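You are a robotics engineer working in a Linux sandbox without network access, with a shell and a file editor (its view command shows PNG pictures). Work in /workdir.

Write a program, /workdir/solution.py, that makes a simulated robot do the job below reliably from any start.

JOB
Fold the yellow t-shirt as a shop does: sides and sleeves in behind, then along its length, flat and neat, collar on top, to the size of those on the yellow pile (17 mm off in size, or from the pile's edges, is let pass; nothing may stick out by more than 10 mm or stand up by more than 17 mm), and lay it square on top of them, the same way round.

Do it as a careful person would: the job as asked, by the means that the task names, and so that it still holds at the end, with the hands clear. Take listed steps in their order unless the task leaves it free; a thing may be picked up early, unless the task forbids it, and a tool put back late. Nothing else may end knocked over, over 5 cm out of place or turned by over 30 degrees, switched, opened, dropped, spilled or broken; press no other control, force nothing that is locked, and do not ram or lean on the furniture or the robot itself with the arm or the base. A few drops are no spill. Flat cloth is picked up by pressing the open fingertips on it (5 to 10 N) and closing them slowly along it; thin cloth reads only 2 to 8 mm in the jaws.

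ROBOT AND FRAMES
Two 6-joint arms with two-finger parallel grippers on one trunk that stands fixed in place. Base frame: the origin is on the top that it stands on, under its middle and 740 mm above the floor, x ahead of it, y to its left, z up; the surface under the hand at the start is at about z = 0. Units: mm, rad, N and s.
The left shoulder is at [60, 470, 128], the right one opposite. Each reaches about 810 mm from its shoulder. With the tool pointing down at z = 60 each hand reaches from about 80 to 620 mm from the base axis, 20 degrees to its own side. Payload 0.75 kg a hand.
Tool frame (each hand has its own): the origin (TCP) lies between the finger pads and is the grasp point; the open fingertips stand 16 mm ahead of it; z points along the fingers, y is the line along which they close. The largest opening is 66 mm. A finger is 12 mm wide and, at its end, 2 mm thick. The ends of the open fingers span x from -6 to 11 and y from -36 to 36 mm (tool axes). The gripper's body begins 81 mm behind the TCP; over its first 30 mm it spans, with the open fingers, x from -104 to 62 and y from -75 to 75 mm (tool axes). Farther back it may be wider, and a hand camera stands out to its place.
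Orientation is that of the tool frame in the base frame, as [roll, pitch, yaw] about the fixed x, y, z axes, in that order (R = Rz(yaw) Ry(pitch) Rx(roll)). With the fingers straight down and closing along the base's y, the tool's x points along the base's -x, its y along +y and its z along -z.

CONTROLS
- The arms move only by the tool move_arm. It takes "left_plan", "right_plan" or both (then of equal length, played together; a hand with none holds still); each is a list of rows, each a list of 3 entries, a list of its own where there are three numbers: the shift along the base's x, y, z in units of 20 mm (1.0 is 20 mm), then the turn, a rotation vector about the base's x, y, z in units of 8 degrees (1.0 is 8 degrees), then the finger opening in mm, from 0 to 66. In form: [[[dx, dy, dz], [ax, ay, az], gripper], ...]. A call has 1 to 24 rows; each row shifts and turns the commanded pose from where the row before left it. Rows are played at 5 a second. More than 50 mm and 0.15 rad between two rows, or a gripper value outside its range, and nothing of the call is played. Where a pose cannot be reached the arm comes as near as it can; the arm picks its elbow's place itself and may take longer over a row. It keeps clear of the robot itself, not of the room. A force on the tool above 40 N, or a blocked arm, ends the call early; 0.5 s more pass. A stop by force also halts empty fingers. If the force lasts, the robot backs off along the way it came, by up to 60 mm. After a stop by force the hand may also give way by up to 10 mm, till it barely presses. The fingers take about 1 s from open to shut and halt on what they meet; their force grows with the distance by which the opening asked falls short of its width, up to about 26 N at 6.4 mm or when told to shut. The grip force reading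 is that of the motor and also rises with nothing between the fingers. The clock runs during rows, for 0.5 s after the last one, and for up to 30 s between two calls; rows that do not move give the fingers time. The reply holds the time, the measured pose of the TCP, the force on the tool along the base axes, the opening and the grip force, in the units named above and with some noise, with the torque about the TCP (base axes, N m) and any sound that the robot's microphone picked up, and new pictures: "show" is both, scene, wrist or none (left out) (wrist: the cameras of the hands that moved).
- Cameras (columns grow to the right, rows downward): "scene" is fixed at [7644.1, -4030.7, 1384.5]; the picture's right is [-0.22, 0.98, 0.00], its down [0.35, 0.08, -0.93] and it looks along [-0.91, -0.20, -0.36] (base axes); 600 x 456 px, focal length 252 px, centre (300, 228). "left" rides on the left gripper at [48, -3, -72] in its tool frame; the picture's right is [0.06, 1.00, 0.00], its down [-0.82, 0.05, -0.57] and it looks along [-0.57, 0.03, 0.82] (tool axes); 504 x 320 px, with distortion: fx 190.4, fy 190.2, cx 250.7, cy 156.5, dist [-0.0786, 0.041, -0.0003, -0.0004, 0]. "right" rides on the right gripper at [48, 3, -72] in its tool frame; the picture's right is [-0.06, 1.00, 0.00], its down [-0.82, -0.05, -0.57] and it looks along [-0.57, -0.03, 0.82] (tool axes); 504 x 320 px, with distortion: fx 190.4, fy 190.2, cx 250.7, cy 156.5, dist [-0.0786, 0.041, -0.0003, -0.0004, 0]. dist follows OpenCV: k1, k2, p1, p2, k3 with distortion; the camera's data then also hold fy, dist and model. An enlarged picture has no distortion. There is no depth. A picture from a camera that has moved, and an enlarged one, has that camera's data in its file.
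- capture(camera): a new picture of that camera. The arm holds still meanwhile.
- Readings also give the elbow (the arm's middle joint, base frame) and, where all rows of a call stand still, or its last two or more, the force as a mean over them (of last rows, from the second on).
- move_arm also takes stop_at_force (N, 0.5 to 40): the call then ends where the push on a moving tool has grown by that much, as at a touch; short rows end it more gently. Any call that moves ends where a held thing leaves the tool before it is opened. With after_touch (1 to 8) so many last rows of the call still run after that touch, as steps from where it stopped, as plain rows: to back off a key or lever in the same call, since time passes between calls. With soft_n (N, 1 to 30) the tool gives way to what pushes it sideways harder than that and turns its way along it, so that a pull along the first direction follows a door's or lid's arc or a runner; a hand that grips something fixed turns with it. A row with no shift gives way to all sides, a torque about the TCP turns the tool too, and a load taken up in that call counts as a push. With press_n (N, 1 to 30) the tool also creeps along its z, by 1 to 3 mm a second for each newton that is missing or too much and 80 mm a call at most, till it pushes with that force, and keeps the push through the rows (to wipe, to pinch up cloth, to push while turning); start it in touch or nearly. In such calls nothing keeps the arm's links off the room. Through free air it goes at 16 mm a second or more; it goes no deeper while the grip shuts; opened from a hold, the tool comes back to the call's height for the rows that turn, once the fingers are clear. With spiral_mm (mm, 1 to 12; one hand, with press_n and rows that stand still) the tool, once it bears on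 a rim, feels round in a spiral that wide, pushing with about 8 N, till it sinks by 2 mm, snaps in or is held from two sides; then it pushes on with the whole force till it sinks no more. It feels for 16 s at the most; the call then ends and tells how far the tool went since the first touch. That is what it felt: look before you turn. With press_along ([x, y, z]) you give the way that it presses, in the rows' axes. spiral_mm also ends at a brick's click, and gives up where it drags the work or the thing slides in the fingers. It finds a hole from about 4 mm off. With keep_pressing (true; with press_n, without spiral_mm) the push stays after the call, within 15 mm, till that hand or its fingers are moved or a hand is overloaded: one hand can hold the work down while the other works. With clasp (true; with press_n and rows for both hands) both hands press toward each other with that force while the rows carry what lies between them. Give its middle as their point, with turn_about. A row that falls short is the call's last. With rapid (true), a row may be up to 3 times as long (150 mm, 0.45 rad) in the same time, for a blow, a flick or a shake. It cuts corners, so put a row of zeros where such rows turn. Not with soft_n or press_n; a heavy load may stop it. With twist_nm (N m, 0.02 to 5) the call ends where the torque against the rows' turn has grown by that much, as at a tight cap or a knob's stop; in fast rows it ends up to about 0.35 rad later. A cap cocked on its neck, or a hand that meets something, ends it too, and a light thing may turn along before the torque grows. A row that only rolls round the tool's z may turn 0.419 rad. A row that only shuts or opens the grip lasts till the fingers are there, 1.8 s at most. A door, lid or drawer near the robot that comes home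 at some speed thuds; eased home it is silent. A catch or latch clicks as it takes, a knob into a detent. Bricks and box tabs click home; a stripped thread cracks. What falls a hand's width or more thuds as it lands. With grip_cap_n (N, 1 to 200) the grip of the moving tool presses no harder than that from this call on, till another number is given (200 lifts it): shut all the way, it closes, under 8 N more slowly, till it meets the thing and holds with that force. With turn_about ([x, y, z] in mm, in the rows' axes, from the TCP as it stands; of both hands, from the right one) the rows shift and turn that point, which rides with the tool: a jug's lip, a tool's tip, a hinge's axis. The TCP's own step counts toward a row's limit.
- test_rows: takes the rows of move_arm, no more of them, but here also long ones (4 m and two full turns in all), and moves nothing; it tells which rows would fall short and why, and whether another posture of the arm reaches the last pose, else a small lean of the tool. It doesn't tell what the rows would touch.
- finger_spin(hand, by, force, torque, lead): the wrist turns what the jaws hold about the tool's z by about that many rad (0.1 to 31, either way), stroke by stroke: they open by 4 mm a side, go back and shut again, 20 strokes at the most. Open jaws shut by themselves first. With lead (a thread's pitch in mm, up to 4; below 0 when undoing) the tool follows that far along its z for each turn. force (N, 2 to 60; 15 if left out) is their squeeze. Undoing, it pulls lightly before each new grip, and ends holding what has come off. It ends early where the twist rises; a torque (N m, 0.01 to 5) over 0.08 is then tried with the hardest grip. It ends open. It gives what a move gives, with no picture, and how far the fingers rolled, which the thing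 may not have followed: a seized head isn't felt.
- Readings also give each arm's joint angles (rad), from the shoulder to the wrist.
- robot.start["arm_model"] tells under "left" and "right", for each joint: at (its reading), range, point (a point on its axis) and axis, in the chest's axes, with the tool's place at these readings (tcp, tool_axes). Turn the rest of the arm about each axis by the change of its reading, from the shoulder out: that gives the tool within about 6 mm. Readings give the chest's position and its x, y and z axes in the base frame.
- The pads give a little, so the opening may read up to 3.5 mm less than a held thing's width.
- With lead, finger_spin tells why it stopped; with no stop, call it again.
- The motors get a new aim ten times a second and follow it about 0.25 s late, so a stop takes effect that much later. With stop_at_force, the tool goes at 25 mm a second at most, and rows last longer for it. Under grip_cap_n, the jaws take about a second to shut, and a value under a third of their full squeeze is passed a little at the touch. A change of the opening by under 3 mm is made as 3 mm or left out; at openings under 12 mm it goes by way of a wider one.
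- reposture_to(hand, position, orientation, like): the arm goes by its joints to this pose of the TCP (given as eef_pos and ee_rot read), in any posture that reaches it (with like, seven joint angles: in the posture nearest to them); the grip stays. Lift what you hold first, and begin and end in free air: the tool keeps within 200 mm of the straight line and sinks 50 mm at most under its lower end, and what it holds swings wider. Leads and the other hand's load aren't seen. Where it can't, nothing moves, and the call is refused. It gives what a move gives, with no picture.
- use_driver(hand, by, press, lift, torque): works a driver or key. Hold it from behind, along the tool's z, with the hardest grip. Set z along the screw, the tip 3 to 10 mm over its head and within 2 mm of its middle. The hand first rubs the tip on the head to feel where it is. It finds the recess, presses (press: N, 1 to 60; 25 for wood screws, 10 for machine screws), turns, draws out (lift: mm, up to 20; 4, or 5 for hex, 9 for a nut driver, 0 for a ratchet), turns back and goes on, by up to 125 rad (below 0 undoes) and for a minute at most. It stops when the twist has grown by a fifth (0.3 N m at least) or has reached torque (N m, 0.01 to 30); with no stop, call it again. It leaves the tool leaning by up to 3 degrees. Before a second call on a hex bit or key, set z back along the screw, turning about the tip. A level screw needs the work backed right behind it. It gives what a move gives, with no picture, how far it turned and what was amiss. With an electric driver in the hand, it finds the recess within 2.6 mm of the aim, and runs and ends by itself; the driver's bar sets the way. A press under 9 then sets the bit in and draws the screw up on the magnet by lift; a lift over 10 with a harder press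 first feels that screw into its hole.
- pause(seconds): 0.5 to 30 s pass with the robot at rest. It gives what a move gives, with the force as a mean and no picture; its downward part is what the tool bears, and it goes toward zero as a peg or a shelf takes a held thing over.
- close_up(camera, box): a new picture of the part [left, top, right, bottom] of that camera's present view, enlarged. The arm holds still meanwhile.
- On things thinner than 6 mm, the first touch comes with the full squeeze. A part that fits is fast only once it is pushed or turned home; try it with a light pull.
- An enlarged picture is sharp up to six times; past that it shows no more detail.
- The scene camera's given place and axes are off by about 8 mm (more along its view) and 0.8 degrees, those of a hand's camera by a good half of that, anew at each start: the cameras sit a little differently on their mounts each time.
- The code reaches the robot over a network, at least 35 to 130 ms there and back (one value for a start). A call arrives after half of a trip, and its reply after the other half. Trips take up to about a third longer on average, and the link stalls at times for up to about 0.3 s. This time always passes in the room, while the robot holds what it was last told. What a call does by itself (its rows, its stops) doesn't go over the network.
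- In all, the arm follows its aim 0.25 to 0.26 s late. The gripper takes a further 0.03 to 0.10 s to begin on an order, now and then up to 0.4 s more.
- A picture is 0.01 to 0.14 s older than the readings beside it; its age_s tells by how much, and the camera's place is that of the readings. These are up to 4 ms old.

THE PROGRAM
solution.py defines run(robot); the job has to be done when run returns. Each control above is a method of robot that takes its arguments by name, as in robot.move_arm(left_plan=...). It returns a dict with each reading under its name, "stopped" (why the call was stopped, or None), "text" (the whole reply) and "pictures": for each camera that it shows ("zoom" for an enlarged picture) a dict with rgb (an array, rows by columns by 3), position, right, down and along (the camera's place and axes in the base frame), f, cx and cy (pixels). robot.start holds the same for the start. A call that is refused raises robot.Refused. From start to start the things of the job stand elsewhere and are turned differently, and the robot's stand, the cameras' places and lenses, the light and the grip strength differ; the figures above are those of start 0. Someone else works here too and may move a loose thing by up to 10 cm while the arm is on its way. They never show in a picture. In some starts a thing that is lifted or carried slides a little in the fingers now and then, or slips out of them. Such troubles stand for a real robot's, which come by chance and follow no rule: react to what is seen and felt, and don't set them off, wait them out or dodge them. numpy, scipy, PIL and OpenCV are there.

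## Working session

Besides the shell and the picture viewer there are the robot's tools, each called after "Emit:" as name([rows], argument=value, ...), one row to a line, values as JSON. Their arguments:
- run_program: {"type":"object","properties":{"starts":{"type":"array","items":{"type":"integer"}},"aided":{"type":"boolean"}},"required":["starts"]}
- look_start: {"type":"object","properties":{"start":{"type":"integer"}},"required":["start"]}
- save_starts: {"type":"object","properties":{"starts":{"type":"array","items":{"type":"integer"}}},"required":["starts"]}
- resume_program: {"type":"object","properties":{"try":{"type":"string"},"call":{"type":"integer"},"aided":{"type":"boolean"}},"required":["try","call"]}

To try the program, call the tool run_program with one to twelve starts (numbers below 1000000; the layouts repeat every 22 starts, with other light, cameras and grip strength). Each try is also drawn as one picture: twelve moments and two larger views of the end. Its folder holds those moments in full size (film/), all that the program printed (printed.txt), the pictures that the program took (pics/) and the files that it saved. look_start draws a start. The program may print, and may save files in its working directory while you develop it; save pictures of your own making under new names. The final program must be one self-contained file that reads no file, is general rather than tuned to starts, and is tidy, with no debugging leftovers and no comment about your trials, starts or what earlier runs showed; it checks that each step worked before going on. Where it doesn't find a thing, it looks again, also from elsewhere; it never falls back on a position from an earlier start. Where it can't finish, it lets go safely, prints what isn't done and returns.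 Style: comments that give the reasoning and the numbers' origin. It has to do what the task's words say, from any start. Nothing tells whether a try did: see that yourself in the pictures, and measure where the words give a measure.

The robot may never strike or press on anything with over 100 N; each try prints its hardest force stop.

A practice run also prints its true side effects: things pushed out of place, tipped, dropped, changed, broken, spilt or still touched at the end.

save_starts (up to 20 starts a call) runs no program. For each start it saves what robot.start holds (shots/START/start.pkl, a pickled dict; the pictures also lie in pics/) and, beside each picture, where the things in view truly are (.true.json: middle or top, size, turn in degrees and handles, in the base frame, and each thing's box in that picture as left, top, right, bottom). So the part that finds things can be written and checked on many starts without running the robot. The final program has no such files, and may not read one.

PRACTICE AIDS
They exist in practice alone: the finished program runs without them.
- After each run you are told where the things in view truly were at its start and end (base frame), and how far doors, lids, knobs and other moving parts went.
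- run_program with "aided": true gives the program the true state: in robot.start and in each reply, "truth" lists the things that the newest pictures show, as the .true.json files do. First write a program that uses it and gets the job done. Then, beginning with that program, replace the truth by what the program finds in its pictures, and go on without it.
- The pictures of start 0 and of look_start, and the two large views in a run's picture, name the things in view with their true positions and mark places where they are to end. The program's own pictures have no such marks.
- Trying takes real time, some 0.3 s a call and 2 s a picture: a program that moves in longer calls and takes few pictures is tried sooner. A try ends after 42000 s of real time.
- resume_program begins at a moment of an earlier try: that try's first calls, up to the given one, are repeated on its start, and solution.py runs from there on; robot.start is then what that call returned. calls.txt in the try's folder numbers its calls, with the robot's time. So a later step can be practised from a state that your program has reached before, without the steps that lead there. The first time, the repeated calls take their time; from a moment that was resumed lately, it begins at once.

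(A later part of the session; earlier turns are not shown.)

```bash
cd /workdir/dev; sed -n 316,358p p1_core.py; cat p3_shape.py p4_table.py
```

```text
            joints = {h: starts[h] + t * (ends[h] - starts[h]) for h in HANDS}
            if arm_gap(joints) < apart or any(pole_gap(h, joints[h]) < pole[h] or self.intrusion(h, joints[h]) > 25
                                              or forward(h, joints[h])[0][2] < floor[h] for h in goals):
                return False
        return True

    def intrusion(self, hand, q, headroom=0.):
        """How deep the gripper's body, the wrist or the forearm would dip into what stands about.

        If headroom is asked for, the fingertips count too.
        """
        p, r, elbow, wrist = forward(hand, q)
        points = np.vstack([p + SHELL @ r.T, wrist - 50 * UP, (wrist + elbow) / 2 - 50 * UP]
                           + ([p + TIP * r[:, 2]] if headroom else []))
        return max(0., (self.skyline(points) + headroom - points[:, 2]).max())

    def swing(self, goals, rest=0, **options):
        """Goes to true joint angles along a straight line in joint space, in rapid rows of even length."""
        curves = {h: np.linspace(self.joints(h), q, 24) for h, q in goals.items()}
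        spans = []
        for hand, curve in curves.items():
            poses = [forward(hand, q)[:2] for q in curve]
            spans.append([max(np.linalg.norm(b[0] - a[0]) / 100, angle_between(a[1], b[1]) / 0.33)
                          for a, b in zip(poses, poses[1:])])
        done = np.r_[0, np.cumsum(np.max(spans, axis=0) + 1e-9)]
        marks = np.r_[np.linspace(0, done[-1], math.ceil(done[-1]) + 1)[1:], [done[-1]] * rest]
        return self.play({h: np.stack([np.interp(marks, done, joint) for joint in c.T], 1)
                          for h, c in curves.items()}, **options)

    def travel(self, goals, **options):
        """A swing, if need be by way of other postures; drawn in, an arm can turn freely about its waist."""
        here = {h: self.joints(h) for h in HANDS}
        free = [h for h in HANDS if h in goals or self.grip[h] > 0]     # a hand that holds cloth stays put
        drawn = {h: np.r_[here[h][0], DRAWN_IN] for h in free}
        turned = {h: np.r_[goals.get(h, here[h])[0], DRAWN_IN] for h in free}
        dice = np.random.default_rng(0)

        def detour(start):
            return {h: np.clip((start[h] + goals.get(h, drawn[h]) + drawn[h]) / 3 + dice.normal(0, 0.3, 6), Q_MIN, Q_MAX)
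                    for h in free}

        routes = itertools.chain(
            [[goals]], [[{h: goals[h]}, goals] for h in goals], [[{h: drawn[h]}, goals] for h in free],


# ---------------------------------------------------------------------------
# The shirt's outline.  In the shirt's own frame u runs from the collar's two
# tips towards the hem and v across, from the middle line.
# ---------------------------------------------------------------------------
LENGTH, WIDTH = 430., 300.      # of the spread shirt's body, measured in plan views
# Half of the yoke's outline as (u, v): the back of the neck, the collar's tip and the sloping shoulder.
HALF_YOKE = np.array([(12.5, 0), (12.3, 8), (11.6, 16), (10.3, 24), (8.3, 32), (5.6, 40), (2.8, 47), (1.5, 52),
                      (5, 57), (9, 63), (13, 71), (17, 79), (21, 87), (26, 97), (31, 108)])
YOKE = np.vstack([HALF_YOKE, HALF_YOKE[1:] * [1, -1]])
HALF_SHIRT = np.array([(2, 52), (25, 100), (48, 150), (95, 222), (170, 185), (255, 150), (345, 150), (LENGTH, 150)])
STATIONS = np.arange(35., LENGTH - 10, 10)    # the u at which the sides are measured


class Frame:
    """A place and a heading on the table."""

    def __init__(self, origin, angle):
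        self.origin, self.angle = np.asarray(origin, float), float(angle)
        self.axes = np.array([towards(angle), towards(angle + math.pi / 2)])

    def world(self, uv):
        return self.origin + np.asarray(uv, float) @ self.axes

    def local(self, xy):
        return (np.asarray(xy)[..., :2] - self.origin) @ self.axes.T

    def area(self, u, v, count=(11, 9)):
        """A grid of points over the rectangle with these ranges."""
        return self.world(list(itertools.product(np.linspace(*u, count[0]), np.linspace(*v, count[1]))))

    def shirt_spots(self, half=160., sleeves=True):
        """Points over a shirt that lies in this frame."""
        return np.vstack([self.area((-10, 440), (-half, half))] + [self.area((40, 190), (-225, 225), (8, 2))] * sleeves)


def fit(misses, start):
    """The figures, all in about millimetres, that make the misses least; a few wide ones count for little."""
    steps = np.eye(len(start)) / 2
    return optimize.least_squares(misses, start, lambda x: np.array([misses(x + e) - misses(x - e) for e in steps]).T,
                                  loss="cauchy", f_scale=1.5, max_nfev=20).x


class Shape:
    """A patch of cloth in a plan view."""

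    def __init__(self, plan, colour, mask):
        self.plan, self.colour, self.mask = plan, colour, mask
        self.depth = cv2.GaussianBlur(plan.depth(mask), (0, 0), 0.8)
        self.points = plan.xy[mask]
        self.area = len(self.points) * plan.cell ** 2
        outline = max(cv2.findContours(mask.astype(np.uint8), cv2.RETR_EXTERNAL, cv2.CHAIN_APPROX_NONE)[0], key=len)
        self.outline = plan.origin + plan.cell * outline[:, 0, ::-1]
        self.centre = self.points.mean(0)

    def inside(self, points):
        return self.plan.read(self.depth, points)

    def inward(self, point, radius=30):
        """The direction in which the cloth lies, seen from a point of its edge."""
        return unit(self.points[np.linalg.norm(self.points - point, axis=1) < radius].mean(0) - point)

    def printed(self):
        """The points that show the print."""
        return self.plan.xy[self.plan.opened((self.depth > 3) & ~yellow(self.colour) & (self.colour.max(2) > 70), 2.5)]

    def fit_yoke(self, span=115, body=150):
        """The frame that puts the yoke's outline on this one, and the mean miss in millimetres.

        The yoke is compared out to `span` on each side, and cloth has to follow it as far as `body`.
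        """
        yoke = YOKE[np.abs(YOKE[:, 1]) < span]
        chest = np.mgrid[45:body + 1:35, -60:61:40].reshape(2, -1).T

        def misses(pose):
            frame = Frame(pose[:2], pose[2] / 100)
            return np.r_[self.inside(frame.world(yoke)), np.minimum(self.inside(frame.world(chest)), 0) / 2]

        def cost(pose):
            return np.minimum(np.abs(misses(pose)), 8).sum() / len(yoke)

        # Any point of the outline may be the back of the neck; the chord across it gives the heading.
        points = self.outline[::2]
        reach = int(22 / self.plan.cell)
        chords = np.roll(points, reach, 0) - np.roll(points, -reach, 0)
        angles = np.arctan2(chords[:, 0], -chords[:, 1])
        ahead = np.c_[np.cos(angles), np.sin(angles)]
        flip = self.inside(points + 25 * ahead) < self.inside(points - 25 * ahead)
        angles, ahead[flip] = angles + math.pi * flip, -ahead[flip]
        starts = sorted(np.c_[points - HALF_YOKE[0, 0] * ahead, 100 * angles], key=cost)[:6]
        best = min((fit(misses, start) for start in starts), key=cost)
        return Frame(best[:2], wrap(best[2] / 100)), cost(best)


def cloth_patches(plan, views, z, hidden=()):
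    """The patches of shirt cloth in a plan view at height z, the largest first."""
    colour, seen = plan.mosaic(views, z, hidden)
    colour = cv2.GaussianBlur(colour, (0, 0), 0.6)
    mask = plan.opened(yellow(colour) & seen, 3)
    # The print is not yellow: add its strokes, and fill what is enclosed.
    lettering = (plan.depth(mask) > -9) & seen & lettered(colour)
    mask = ndimage.binary_fill_holes(plan.closed(mask | lettering, 3))
    labels, count = ndimage.label(mask)
    sizes = np.bincount(labels.ravel(), minlength=count + 1)[1:] * plan.cell ** 2
    return [Shape(plan, colour, labels == k + 1) for k in np.argsort(-sizes) if sizes[k] > 8000]


def reaches(shape, frame, stations=STATIONS):
    """How far the cloth reaches out from the middle line at each station, for v > 0 and for v < 0."""
    u, v = frame.local(shape.outline).T
    near = np.abs(u - stations[:, None]) < 6
    return np.array([np.where(near, sign * v, 0).max(1) for sign in (1, -1)])


def ends(shape, frame, v, width=6):
    """The u at which the cloth begins and ends, at v from the middle line."""
    local = frame.local(shape.points)
    u = local[np.abs(local[:, 1] - v) < width, 0]
    return np.percentile(u, [0.5, 99.5])


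def sides_of(frame):
    """The sign of v on each hand's side of the shirt."""
    left = 1 if frame.axes[1][1] > 0 else -1
    return {"left": left, "right": -left}


# ---------------------------------------------------------------------------
# The table and the pile.
# ---------------------------------------------------------------------------
PACKET = np.array([229., 189.])     # length and width of a shirt on the pile, with its rounded edges
LAYER = 20.7                        # its thickness


class Pile(Frame):
    """The middle of the pile's top shirt, sought near a point; the heading points to its collar."""

    def __init__(self, views, near, within, top):
        self.top = top
        rough, window = Plan(near, within + 150, 4.), Plan((0, 0), 180, 4.)
        solid, ink = (layer.astype(np.float32) for layer in rough.carve(views, top - 8))
        best = -math.inf
        for angle in np.radians(np.arange(0, 360, 6)):
            # A rectangle of cloth with none round it, and with the whole print on it, towards the fold.
            u, v = np.moveaxis(Frame((0, 0), angle).local(window.xy), -1, 0)
            beyond = np.maximum(np.abs(u) - PACKET[0] / 2, np.abs(v) - PACKET[1] / 2)
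            face, ring = beyond < -10, (beyond > 5) & (beyond < 30)
            chest = face & (u > -85) & (u < 25)
            score = (cv2.filter2D(solid, -1, face / face.sum() - 0.6 * ring / ring.sum())
                     + cv2.filter2D(ink, -1, (2. * chest - face) / chest.sum()))
            score[np.linalg.norm(rough.xy - near, axis=2) > within] = -1
            if score.max() > best:
                best, pose = score.max(), np.r_[rough.xy[np.unravel_index(score.argmax(), score.shape)], 100 * angle]

        fine = Plan(pose[:2], 175, 1.5)
        solid, ink = fine.carve(views, top - 8)
        depth = cv2.GaussianBlur(fine.depth(solid), (0, 0), 0.8)
        steps = np.linspace(-.8, .8, 9)
        sides = np.array([(s, side) for s in steps for side in (-1, 1)] + [(-1, s) for s in steps])
        collar = YOKE[np.abs(YOKE[:, 1]) < 75]

        def misses(guess):
            half = guess[3:] / 2
            outline = Frame(guess[:2], guess[2] / 100).world(np.vstack([sides * half, (half[0], 0) - collar]))
            return np.r_[fine.read(depth, outline), (guess[3:] - PACKET + 10) / 3]

        found = fit(misses, np.r_[pose, PACKET - 10])
        super().__init__(found[:2], wrap(found[2] / 100))
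        self.sure = best > 1.05 and np.minimum(np.abs(misses(found)), 8).mean() < 3.5
        NOTE("pile", found[:2], round(math.degrees(self.angle), 1), found[3:], "score", round(best, 2), "miss", np.minimum(np.abs(misses(found)), 8).mean().round(1), top)  # DEV

    def beyond(self, points):
        """How far points lie outside the pile."""
        return np.linalg.norm(np.maximum(np.abs(self.local(points)) - PACKET / 2, 0), axis=-1)

    def spots(self, margin=0., count=(7, 7)):
        half = PACKET / 2 + margin
        return self.area((-half[0], half[0]), (-half[1], half[1]), count)

    def block(self):
        """Points round a box that holds the pile, whose shirts lie a few millimetres askew."""
        return np.array([at(point, z) for point in self.spots(9, (4, 4)) for z in (0, self.top + 3)])

    def measure_top(self, views):
        """The height of a whole number of shirts at which the views agree best on where the print is."""
        plan = Plan(self.origin, 130, 2.)

        def agreement(z):
            inks = [plan.carve([view], z - 6)[1] for view in views]    # the chest lies a little under the collar
            return sum((a * b).sum() / math.sqrt((a * a).sum() * (b * b).sum() + 1) for a, b in itertools.combinations(inks, 2))

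        NOTE("tops", [round(agreement(z), 2) for z in LAYER * np.arange(1, 7)])  # DEV
        return max(LAYER * np.arange(1, 7), key=lambda z: (agreement(z) + 0.01) * (1 - 0.003 * abs(z - self.top)))


class Table:
    """What the robot knows of its table: the bare top, the things on it and the pile."""

    def __init__(self, arms, views):
        self.arms, self.lookouts, self.plan = arms, Lookouts(arms), Plan((0, 0), 850, 5.)
        arms.skyline = lambda points: np.clip(2 * (np.abs(points[:, 0]) - 420), 70, 280)    # till more is known
        self.near = Frame((0, 0), 0).area((-120, 340), (-330, 330))
        views = views + self.lookouts.scan(self.near, enough=0.6, zoom=1)
        balance(views)
        self.pile = Pile(views[2 * len(SURVEY):], (60, 0), 420, 3 * LAYER)
        self.find_pile(measure=True)
        for _ in range(3):
            frontier = self.chart(views)
            if len(frontier) < 600:
                break
            views += self.lookouts.scan(frontier[::len(frontier) // 150], enough=0.45, rounds=2, zoom=1)
        KEEP("chart", views)  # DEV
        arms.skyline, arms.side = self.skyline, np.sign(self.plan.xy[self.margin > 0][:, 0].mean())

    def chart(self, views):
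        """Finds the table's outline and the things on it.  Returns the unseen places where it may go on."""
        plan = self.plan
        colour, seen = plan.mosaic(views, 0, [self.pile.block()])
        radius = np.linalg.norm(plan.xy, axis=2)
        grey = plan.opened(seen & (np.ptp(colour, axis=2) < 0.2 * colour.max(2)) & (colour.min(2) > 140), 9)
        labels = ndimage.label(grey)[0]
        sizes = np.bincount(labels[radius < 420], minlength=2)
        bare = grey & np.isin(labels, np.flatnonzero(sizes > 0.15 * sizes[1:].max()))
        if plan.depth(bare).max() < 80:
            raise Trouble("the table is not to be seen")
        hull = cv2.convexHull(np.argwhere(plan.opened(bare & (np.abs(plan.xy[..., 1]) < 560), 45))[:, ::-1].astype(np.int32))
        self.margin = plan.depth(cv2.fillConvexPoly(np.zeros(plan.shape, np.uint8), hull, 1) > 0)
        # What else lies on the table stays there, but for the shirts: they are the only large yellow things.
        labels = ndimage.label(plan.closed(yellow(colour) & seen & (self.margin > 0), 12))[0]
        cloth = (labels > 0) & (np.bincount(labels.ravel()) * plan.cell ** 2 > 15000)[labels]
        loose = plan.xy[cloth & (self.pile.beyond(plan.xy) > 20)]
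        self.heap = Frame(np.median(loose, axis=0), 0).area((-115, 115), (-115, 115)) if len(loose) else self.near
        cloth |= self.pile.beyond(plan.xy) < 20
        self.things = plan.depth(plan.opened(seen & ~bare & (self.margin > 10) & (plan.depth(cloth) < -35), 18))
        self.dev = colour  # DEV
        return plan.xy[~seen & (plan.depth(bare) > -120) & (radius > 250) & (radius < 650)
                       & (self.pile.beyond(plan.xy) > 60)]

    def skyline(self, points):
        """Heights to keep above.  Things on the table are low; off it, the first hand's breadth is seen to be clear."""
        off = np.clip(1.5 * (-self.plan.read(self.margin, points) - 70), 6, 280)
        low = np.where(self.plan.read(self.things, points) > -10, 80, (self.pile.beyond(points) < 12) * (self.pile.top + 8))
        foot = 170 * (np.linalg.norm(np.abs(points[:, :2] - (SHOULDER["left"][0], 0)) - (0, SHOULDER["left"][1]), axis=1) < 58)
        return np.max([off * (np.linalg.norm(points[:, :2], axis=1) > 450), low, foot], axis=0).clip(6)

    def look(self, spots, z, **options):
        arms = self.arms
        if min(arms.tip(h)[2] for h in HANDS) < 260 and arm_gap({h: arms.joints(h) for h in HANDS}) < 120:
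            stand_back(arms, *HANDS)
        return self.lookouts.scan(spots, z, **options)

    def find_pile(self, measure=False):
        """Looks at the pile from straight above, and again, then all round, if it isn't where it was."""
        arms = self.arms
        for attempt in range(5):
            last = self.pile
            hand = min(HANDS, key=lambda h: np.linalg.norm(last.origin - SHOULDER[h][:2]))
            stand_back(arms, other(hand))
            views = self.look(last.spots(20), last.top, hands=[hand], rounds=1, enough=1)
            p, r = forward(hand, arms.joints(hand))[:2]
            for place in (p + 70 * r[:, 1], p - 70 * r[:, 1])[:2 * measure]:
                q = inverse(hand, place, r)
                if reachable(hand, place, r) and pole_gap(hand, q) > 25 and arms.clear({hand: q}):
                    arms.swing({hand: q}, rest=1)
                    views += shoot(arms, hand)
            _KEEP.setdefault("piles", []).append(views)  # DEV
            top = last.measure_top([view for view in views if view.dist.any()]) if measure else last.top
            self.pile = Pile(views, last.origin, 130, top)
            if self.pile.sure and np.linalg.norm(self.pile.origin - last.origin) < 35:
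                return
            if not self.pile.sure and attempt:
                self.pile = Pile(self.look(self.near, top, enough=0.7, zoom=1), last.origin, 420 if measure else 150, top)
        raise Trouble("the yellow pile is not to be found")

    def find_shirt(self, spots, z):
        """The shirt as it lies now.  Where it reaches beyond the spots, or isn't among them, the look is widened."""
        views = []
        for _ in range(4):
            views += self.look(spots, z, rounds=3)
            plan = Plan((spots.max(0) + spots.min(0)) / 2, np.ptp(spots, axis=0) / 2 + 130, 1.5)
            patches = cloth_patches(plan, views, z, [self.pile.block()])
            if not patches or patches[0].area < 15000:
                spots = self.plan.xy[::12, ::12][self.margin[::12, ::12] > 0]
                continue
            shirt = patches[0]
            SEEN(self.arms, views, shirt, z)  # DEV
            if np.linalg.norm(shirt.outline[::10, None] - spots, axis=2).min(1).max() < 75:
                return shirt
            spots = shirt.points[::len(shirt.points) // 150]
        raise Trouble("the shirt is not to be found")

    def work_place(self):
        """The frame in which the shirt is best spread: clear of all else, and within both hands' reach."""
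        def excess(values, scale):
            return (np.maximum(values, 0) / scale).max(-1) ** 3

        half = np.vstack([np.linspace(a, b, 3) for a, b in zip(HALF_SHIRT, HALF_SHIRT[1:])] + [(120, 60), (300, 60)])
        origins = np.stack(np.mgrid[-400:401:10, -300:301:10], -1).reshape(-1, 1, 2)
        options = []
        for turn in np.radians(np.arange(-72, 73, 4)):
            frame = Frame((0, 0), self.pile.angle + turn)
            # The cloth itself, the nearest places for the hands, and where the hanging sleeves come down.
            cloth, pinched, cuffs = (origins + frame.world(np.vstack([points, np.multiply(points, [1, -1])]))
                                     for points in (half, [(15, 76), (85, 215)], [(-10, 185)]))
            cost = (turn / rad(60)) ** 2 + excess(70 - self.pile.beyond(cloth), 17)
            cost += excess(50 + self.plan.read(self.things, cloth), 17)
            cost += excess(25 - self.plan.read(self.margin, cloth), 32) + excess(105 - np.linalg.norm(cuffs, axis=-1), 22)
            cost += excess(160 - np.linalg.norm(pinched, axis=-1), 20) + excess(125 - np.linalg.norm(cloth, axis=-1), 20)
            cost += 1e3 * (frame.local(origins)[:, 0, 0] < 85 - 0.7 * np.abs(frame.local(origins)[:, 0, 1]))  # ahead of the pole
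            # An upright hand reaches 585 mm from its shoulder, and each 10 degrees of lean add 35 mm.
            for hand, sign in sides_of(frame).items():
                tasks = origins + frame.world(np.multiply([(40, 76), (415, 135), (425, 70)], [1, sign]))
                cost += excess(np.linalg.norm(tasks - SHOULDER[hand][:2], axis=-1) - (535, 580, 600), 48)
                cost += excess(230 - np.linalg.norm(cloth - SHOULDER[hand][:2], axis=-1), 30)
            options.append((cost.min(), Frame(origins[cost.argmin(), 0], wrap(frame.angle))))
        NOTE("work place", *[(round(c, 1), f.origin, round(math.degrees(f.angle))) for c, f in [min(options, key=lambda option: option[0])]])  # DEV
        return min(options, key=lambda option: option[0])[1]
```

```bash
cd /workdir/dev; cat p2_see.py p6_spread.py
```

```text
# ---------------------------------------------------------------------------
# Seeing the table.  Hand pictures are laid onto a level plane, which gives a
# plan view in millimetres.
# ---------------------------------------------------------------------------
class Plan:
    """A grid over part of the table: rows run along x, columns along y."""

    def __init__(self, centre, half, cell):
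        self.cell = cell
        self.origin = np.asarray(centre[:2], float) - half
        self.shape = tuple((2 * np.broadcast_to(half, 2) / cell).astype(int) + 1)
        self.xy = self.origin + cell * np.stack(np.mgrid[:self.shape[0], :self.shape[1]], -1)

    def read(self, image, points):
        """An image's values at points given in millimetres."""
        index = (np.asarray(points)[..., :2] - self.origin) / self.cell
        return ndimage.map_coordinates(image, np.moveaxis(index, -1, 0), order=1, mode="nearest")

    def depth(self, mask):
        """The distance from a mask's edge in millimetres, positive inside."""
        inner, outer = (cv2.distanceTransform(m.astype(np.uint8), cv2.DIST_L2, 5) for m in (mask, ~mask))
        return np.clip(np.where(mask, inner - .5, .5 - outer), -1e4, 1e4) * self.cell

    def opened(self, mask, radius):
        """The mask without its parts that are too narrow for a disc."""
        return self.depth(self.depth(mask) > radius) > -radius

    def closed(self, mask, radius):
        return ~self.opened(~mask, radius)

    def lay(self, view, z, hidden=()):
        """A view's colours on the plane at height z, and how well each cell is seen."""
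        points = np.dstack([self.xy, np.broadcast_to(z, self.shape)])
        pixels = view.project(points)
        colour = cv2.remap(view.rgb, pixels, None, cv2.INTER_CUBIC).astype(np.float32) * view.gain
        ray = view.camera()[0] - points
        far = np.linalg.norm(ray, axis=2)
        sharp = np.minimum(view.k[0, 0] / far * self.cell, 1)
        return colour, cv2.remap(view.usable(hidden), pixels, None, cv2.INTER_LINEAR) * (ray[..., 2] / far) ** 2 * sharp

    def mosaic(self, views, z, hidden=()):
        total, weight = np.zeros(self.shape + (3,)), np.zeros(self.shape)
        for view in views:
            colour, w = self.lay(view, z, hidden)
            w = w.astype(float) ** 8      # nearly a choice of the best view, but without seams
            total += colour * w[..., None]
            weight += w
        return (total / np.maximum(weight, 1e-30)[..., None]).astype(np.float32), weight > 1e-14

    def carve(self, views, z):
        """The cells at height z that are cloth in every view that shows them, and how surely each is printed on."""
        points = np.dstack([self.xy, np.broadcast_to(z, self.shape)])
        solid, ink, count = np.ones(self.shape, bool), np.zeros(self.shape), np.zeros(self.shape)
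        for view in views:
            pixels, ray = view.project(points), view.camera()[0] - points
            seen = cv2.remap(view.usable(), pixels, None, cv2.INTER_LINEAR) > 0.3
            seen &= ray[..., 2] > 0.7 * np.linalg.norm(ray, axis=2)
            layers = cv2.remap(cloth_in(view), pixels, None, cv2.INTER_LINEAR)
            solid &= ~seen | (layers[..., 0] > 0.5)
            ink += seen * layers[..., 1]
            count += seen
        solid = ndimage.binary_fill_holes(solid & (count > 0))
        return solid, solid * ink / np.maximum(count, 1)


def balance(views):
    """Sets each camera's gains so that the table top, the lightest wide grey in sight, reads 200 in each colour."""
    spots = np.stack(np.mgrid[-420:421:12, -420:421:12, 0:1], -1).reshape(-1, 3)
    for hand in HANDS:
        own, colours = [view for view in views if view.hand == hand], []
        for view in own:
            pixels = view.project(spots)[None]
            seen = cv2.remap(view.usable(), pixels, None, cv2.INTER_NEAREST) > 0.9
            colours.append(cv2.remap(view.rgb, pixels, None, cv2.INTER_LINEAR)[seen])
        colours = np.vstack(colours).astype(float)
        colours = colours[colours.min(1) > 0.68 * colours.max(1)]
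        bright = colours.sum(1)
        own[0].gain[:] = 200 / np.median(colours[bright > 0.85 * np.percentile(bright, 92)], axis=0)


def tint(colour):
    """How far a colour lacks blue (0 for grey), and its hue from 0 for red to 1 for pure yellow."""
    r, g, b = np.moveaxis(colour, -1, 0)
    return 1 - 2 * b / np.maximum(r + g, 1), (g - b) / np.maximum(r - b, 1)


def yellow(colour):
    """Shirt cloth has a strength of 0.45 to 0.7 at a hue of 0.75; bare wood about 0.35 at a hue of 0.6."""
    strength, hue = tint(colour)
    return (strength > 0.31 + 2.2 * np.maximum(0.74 - hue, 0)) & (hue < 1.05) & (colour[..., 0] > 25)


def lettered(colour):
    """The dull violet of the print's lettering."""
    r, g, b = np.moveaxis(colour, -1, 0)
    return (b > 1.04 * g) & (r > 1.02 * g) & (b > 0.85 * r) & (g > 40) & (g < 175)


def cloth_in(view):
    """Two layers over a picture: 1 where it shows shirt cloth, and 1 where that cloth is printed on."""
    if view.layers is None:
        colour = cv2.GaussianBlur(view.rgb * view.gain, (0, 0), 0.7)
        plain, disc = yellow(colour), np.ones((3, 3), bool)
        plain = ndimage.binary_propagation(ndimage.binary_opening(plain, disc), mask=plain)
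        cloth = ndimage.binary_fill_holes(ndimage.binary_closing(np.pad(plain, 1, "edge"), disc))[1:-1, 1:-1]
        view.layers = np.dstack([cloth, cloth & ~plain & (colour.max(2) > 60)]).astype(np.float32)
    return view.layers


class Lookouts:
    """Safe poses from which the hand cameras look down on the table."""

    def __init__(self, arms):
        self.arms, self.poses = arms, {}
        for hand, sign in zip(HANDS, (1, -1)):
            found = []
            for height, out, swing, (yaw, lean) in itertools.product(
                    (260, 330, 410, 490), range(130, 620, 60), range(-165, 20, 12),
                    # With the hand turned round, the camera gets farthest out and still looks straight down.
                    [*itertools.product((-70, -35, 0, 35, 70), (-12, 0, 14)), (-140, -22), (140, -22)]):
                eye = at(SHOULDER[hand][:2] + out * towards(sign * rad(swing)), height)
                r = tool(sign * rad(swing + yaw), rad(lean) * towards(sign * rad(swing + yaw)))
                p = eye - r @ [48, 0, -72]      # where the camera rides on the hand
                if sign * p[1] > 20 and (height > 300 or out > 450) and reachable(hand, p, r):
                    q = inverse(hand, p, r)
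                    if pole_gap(hand, q) > 40:
                        found.append((q, eye, r))
            self.poses[hand] = [np.array(x) for x in zip(*found)]

    def quality(self, hand, spots):
        """How well each pose shows each spot: best from straight above and near."""
        _, eye, r = self.poses[hand]
        ray = (spots[None] - eye[:, None]).astype(np.float32)
        v = ray @ r.astype(np.float32)
        # Clear of the fingers and inside the picture: from 2 degrees short of the fingers' direction
        # to 23 beyond it, and 42 degrees to each side.
        inside = (-v[..., 0] > -0.035 * v[..., 2]) & (-v[..., 0] < 0.42 * v[..., 2]) & (np.abs(v[..., 1]) < 0.9 * v[..., 2])
        far = np.linalg.norm(ray, axis=2)
        return inside * (0.3 + 0.7 * (ray[..., 2] / far) ** 4) * np.minimum(480 / far, 1)

    def scan(self, spots, z=0., hands=HANDS, enough=0.8, rounds=4, zoom=2):
        """Pictures that together show all the spots, chosen one after another for what they add."""
        arms = self.arms
        spots = np.c_[np.asarray(spots)[:, :2], np.full(len(spots), z)]
        qualities = {h: np.minimum(self.quality(h, spots), enough) for h in hands}
        have, views = np.zeros(len(spots)), []
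        for _ in range(rounds):
            goals = {}
            for hand in sorted(hands, key=lambda h: -np.maximum(qualities[h] - have, 0).mean(1).max()):
                joints = self.poses[hand][0]
                gain = np.maximum(qualities[hand] - have, 0).mean(1)
                worth = gain / (1 + 0.08 * np.abs(joints - arms.joints(hand)).max(1))
                safe = (k for k in np.argsort(-worth)[:400] if gain[k] > 0.006 and arms.intrusion(hand, joints[k], 40) == 0)
                for k in itertools.islice(safe, 40):
                    if arms.clear({**goals, hand: joints[k]}):
                        goals[hand] = joints[k]
                        have = np.maximum(have, qualities[hand][k])
                        break
            if not goals:
                break
            arms.swing(goals, rest=1, grips=dict.fromkeys(goals, OPEN))
            for hand in goals:
                views += shoot(arms, hand, zoom)
        return views


def shoot(arms, hand, zoom=2):
    """A picture, and enlarged ones of those parts of its free half that show cloth."""
    view = arms.view(hand)
    views = [view]
    cloth = yellow(view.rgb * view.gain) & view.free()
    cloth[170:] = False
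    cloth = cv2.morphologyEx(cloth.astype(np.uint8), cv2.MORPH_OPEN, np.ones((3, 3), np.uint8)) > 0
    height, width = np.array(cloth.shape) // max(zoom, 1)
    while zoom > 1 and cloth.sum() > 150 and len(views) < 7:
        rows, columns = np.nonzero(cloth)
        left = int(np.clip(columns.min() - 12, 0, cloth.shape[1] - width))
        top = int(np.clip(rows[columns < left + width].min() - 12, 0, cloth.shape[0] - height))
        views.append(arms.view(hand, (left, top, left + width, top + height)))
        cloth[top:top + height - 12, left:left + width - (12 if left + width < cloth.shape[1] else 0)] = False
    return views


# ---------------------------------------------------------------------------
# Spreading the shirt: it is hung from two points and drawn onto the table,
# by turns towards the robot and away from it, till it lies flat.
# ---------------------------------------------------------------------------
FLAT_AREA = 140000.     # of the shirt without a wrinkle, in square millimetres


def far_ends(shirt, frame):
    """The two points of a heap that lie farthest apart, but away from the print, which marks the shirt's middle."""
    rim = shirt.plan.xy[np.abs(shirt.depth - 21) < shirt.plan.cell / 2][::2]
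    ink = shirt.printed()
    shy = np.maximum(0, 85 - np.linalg.norm(rim - np.median(ink, axis=0), axis=1)) if len(ink) > 60 else np.zeros(len(rim))
    worth = np.linalg.norm(rim[:, None] - rim, axis=2) - shy[:, None] - shy
    pair = rim[list(np.unravel_index(worth.argmax(), worth.shape))]
    # The hand on the pile's side reaches round the pole, so it gets the point that lies farther out.
    outer = np.argmax(frame.local(pair) @ (1, -0.8))
    return {hand: pair[outer if sign < 0 else 1 - outer] for hand, sign in sides_of(frame).items()}


def corners(shirt, frame, end):
    """For each hand, a point just inside the shirt's corner on its side, at the far (1) or the near (-1) end."""
    points = shirt.plan.xy[shirt.depth > 17]
    return {hand: points[np.argmax(frame.local(points) @ (end, 0.8 * sign))] for hand, sign in sides_of(frame).items()}


def flaws(shirt, yoke, miss):
    """How badly the shirt's upper part and its hem are spread; 1 is about what the folding can put up with.

    A sleeve may be tucked in a good deal: it comes out when the side is turned.
    """
    room = reaches(shirt, yoke)
    sleeves, hem = room[:, STATIONS < 170].max(1), room[:, -5:-2].mean(1)
    NOTE("flaw", (FLAT_AREA - shirt.area) / 15000, miss / 1.7, sleeves, hem, len(shirt.printed()))  # DEV
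    return (max(miss / 1.7, (205 - sleeves.min()) / 55, len(shirt.printed()) / 200),
            max((FLAT_AREA - shirt.area) / 15000, (WIDTH + 5 - hem.sum()) / 15, np.ptp(hem) / 65))


def squaring(frame, points):
    """The turn that brings the line between the two hands' points square across the frame."""
    return wrap(heading(sides_of(frame)["left"] * frame.axes[1]) - heading(points["left"] - points["right"]))


def two_landings(arms, points, z, across, slack, frame):
    """Spots at which both hands can pinch at once, to hang the cloth over the frame, and the strain of each."""
    spots, costs, beside, leans = {}, {}, None, inward_leans(points)
    for hand in farther_first(points):
        goal = frame.world((LENGTH / 2, 150 * sides_of(frame)[hand]))
        twist = squaring(frame, points) - wrap(bearing(hand, goal) - bearing(hand, points[hand]))
        spots[hand], costs[hand] = landing(arms, hand, points[hand], z, across, slack, leans[hand], 0, beside, twist)
        beside = posture(hand, spots[hand]) if costs[hand] < HOPELESS else None
    NOTE("two", spots, costs)  # DEV
    return spots, costs


def fetch(arms, point, goal):
    """Has the hand that reaches a point of the cloth draw it a hand's length towards a goal."""
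    way = unit(goal - point) * min(130, np.linalg.norm(goal - point))
    options = {h: landing(arms, h, point, 2, heading(way), rad(90)) for h in HANDS}
    hand = min(HANDS, key=lambda h: options[h][1])
    spot, cost = options[hand]
    if cost > HOPELESS:
        return False
    STAGE("fetch")  # DEV
    stand_back(arms, other(hand))
    stand_off(arms, {hand: spot})
    pinch(arms, {hand: spot}, 30, height=56, force=6)
    move = Move(arms, [hand]).to({hand: shifted(spot, z=25)})
    move.to({hand: aloft(arms, hand, point + way, 14, spot[3])[0]}).play()
    let_go(arms, [hand], 36)
    return True


class Line:
    """Both hands, with the cloth held between them."""

    def __init__(self, arms):
        self.arms, self.held = arms, dict(arms.spot)
        line = (self.held["left"] - self.held["right"])[:2]
        self.middle, self.span, self.side = self.held["right"][:2] + line / 2, np.linalg.norm(line), heading(line)

    def spots(self, centre, z, span, turn):
        """The spots that have the line's middle there and the line turned by that much, and their strain."""
        half = span / 2 * towards(self.side + turn)
        return both_aloft(self.arms, {"left": centre + half, "right": centre - half}, z,
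                          {h: self.held[h][3] + turn for h in HANDS})

    def stretch(self):
        """Parts the hands step by step till the cloth holds them back.  Returns the span at which it is just taut."""
        arms = self.arms
        across = unit((arms.spot["left"] - arms.spot["right"])[:2])

        def spans():
            return np.array([(arms.spot["left"] - arms.spot["right"])[:2], (arms.tip("left") - arms.tip("right"))[:2]]) @ across

        # The two arms give 2 mm for each newton and the grip slips at about 10 N, hence the short steps.
        slack = []
        while spans()[0] < 440 and all(strain(arms, h, arms.spot[h], 0) < 5 for h in HANDS):
            Move(arms, HANDS).to({h: shifted(arms.spot[h], sign * 6.5 * across) for h, sign in zip(HANDS, (1, -1))}).play()
            slack.append(spans() @ (1, -1))
            if slack[-1] > min(slack) + 6 or not holding(arms, HANDS):
                break
        NOTE("stretch", np.array(slack), spans())  # DEV
        return spans()[1] - 4


def hang_and_lay(table, frame, end, length, span=None, drag=0.):
    """Lifts what both hands hold till it hangs free, and draws it onto the frame's far (1) or near (-1) end.

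    If the span that makes it taut is not known, that is felt for, and the cloth is shaken out.
    Dragging it some way over the table rolls out corners that have landed tucked under.
    """
    arms, line, way = table.arms, Line(table.arms), end * frame.axes[0]
    turn = squaring(frame, line.held)
    top, rest = max(length + 35, 370), frame.world((LENGTH - 27 if end > 0 else 45, 0))
    centre = rest - way * (0.65 * length + 25)
    lift = Move(arms, HANDS).to({h: make_spot(s, 45, s[3], s[4:]) for h, s in line.held.items()})
    if not (lift.play() and holding(arms, HANDS)):
        Move(arms, HANDS).to({h: make_spot(s, 14, s[3], s[4:]) for h, s in line.held.items()}).play()
        return False
    move = Move(arms, HANDS).to(line.spots((line.middle + centre) / 2, 0.55 * top, span or line.span + 15, 0.7 * turn)[0], 42)
    move.to(line.spots(centre, top, span or line.span + 30, turn)[0], 42)
    if span is None:
        move.play(learn=1)
        span, move = line.stretch(), Move(arms, HANDS)
        for shift in (50, -50, 50):
            move.to(line.spots(centre + way * shift, top, span - 10, turn)[0], 105 if top < 400 else 55)

    def trouble(place):
        spots, cost = line.spots(place, 12, span, turn)
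        return cost + sum(max(0., 45 - table.pile.beyond(spot)) for spot in spots.values())

    rest = easiest([(np.hypot(*shift) / 15, rest + np.array(shift) @ frame.axes)
                    for shift in itertools.product(-end * np.arange(0, 91, 30), (-50, -25, 0, 25, 50))], trouble)[0]
    NOTE("rest", frame.local(rest), span)  # DEV
    # What is dragged comes down nearer to the middle between the arms, where both reach it well.
    touch = rest - way * (length + drag) - (0, 0.55 * drag * np.sign(frame.origin[1]))
    for place, z, step in ((touch - 10 * way, top, 42), (touch - 10 * way, top, 42), (touch, length - 15, 42),
                           (rest - 45 * way, 45, 42), (rest, 12, 30)):
        move.to(line.spots(place, z, span, turn)[0], step, rows=2)
    if not move.play():
        Move(arms, HANDS).to(line.spots(rest, 20, span, turn)[0]).play()
    return True


def spread(table):
    """Gets the shirt to lie flat and face down, with its collar towards the robot.  Returns it and its yoke's frame."""
    arms, frame = table.arms, table.work_place()
    shirt, end, shoulders = table.find_shirt(table.heap, 10), 1, None
    for attempt in range(12):
        heap = shirt.area < 0.42 * FLAT_AREA
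        end = -1 if heap else end
        points = far_ends(shirt, frame) if heap else shoulders if end < 0 and shoulders else corners(shirt, frame, end)
        across = heading(points["left"] - points["right"]) if heap else frame.angle
        spots, costs = two_landings(arms, points, 3 if heap else 0, across, rad(90 if heap else 45), frame)
        hard = max(HANDS, key=costs.get)
        if costs[hard] > HOPELESS:
            goal = frame.world((LENGTH / 3, 70 * sides_of(frame)[hard]))
            if not (fetch(arms, points[hard], goal) or fetch(arms, shirt.centre, goal)):
                raise Trouble("the shirt is out of reach")
            shirt = table.find_shirt(Frame((shirt.centre * 2 + goal) / 3, 0).area((-170, 170), (-170, 170)), 8)
            shoulders = None
            continue
        STAGE(f"hang heap={heap} end={end}")  # DEV
        stand_off(arms, spots)
        pinch(arms, spots, 30 if heap else 28, height=56 if heap else 35, force=6)
        span = np.linalg.norm(points["left"] - points["right"])
        taut = points is shoulders or (end > 0 and abs(span - (WIDTH - 30)) < 35)
        # A shirt that shows its print is turned over by laying the held edge at the other end.
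        end = -end if not heap and len(shirt.printed()) > 1800 else end
        laid = hang_and_lay(table, frame, end, 300 if heap else 400 if end > 0 else 380, span + 5 if taut else None, 75 * heap)
        let_go(arms, HANDS, 38, dict.fromkeys(HANDS, 8 * end * frame.axes[0]))
        FAKE(table, frame, "flat")  # DEV
        if heap:
            table.find_pile()     # it may have been moved meanwhile
            frame = table.work_place()
        shirt = table.find_shirt(frame.shirt_spots(), 5)
        yoke, miss = shirt.fit_yoke()
        upper, hem = flaws(shirt, yoke, miss)
        square = miss < 2.2 and abs(wrap(yoke.angle - frame.angle)) < rad(22)
        if square and max(upper, hem) < 0.95 + 0.05 * attempt:
            return shirt, yoke
        shoulders = {h: yoke.world((60, 125 * sign)) for h, sign in sides_of(yoke).items()} if square else None
        # It is the end that hangs down that comes right.
        if laid:
            end = 1 if end < 0 or (hem < 1 and attempt % 3 == 1) else -1
    raise Trouble("the shirt would not spread out flat")
```

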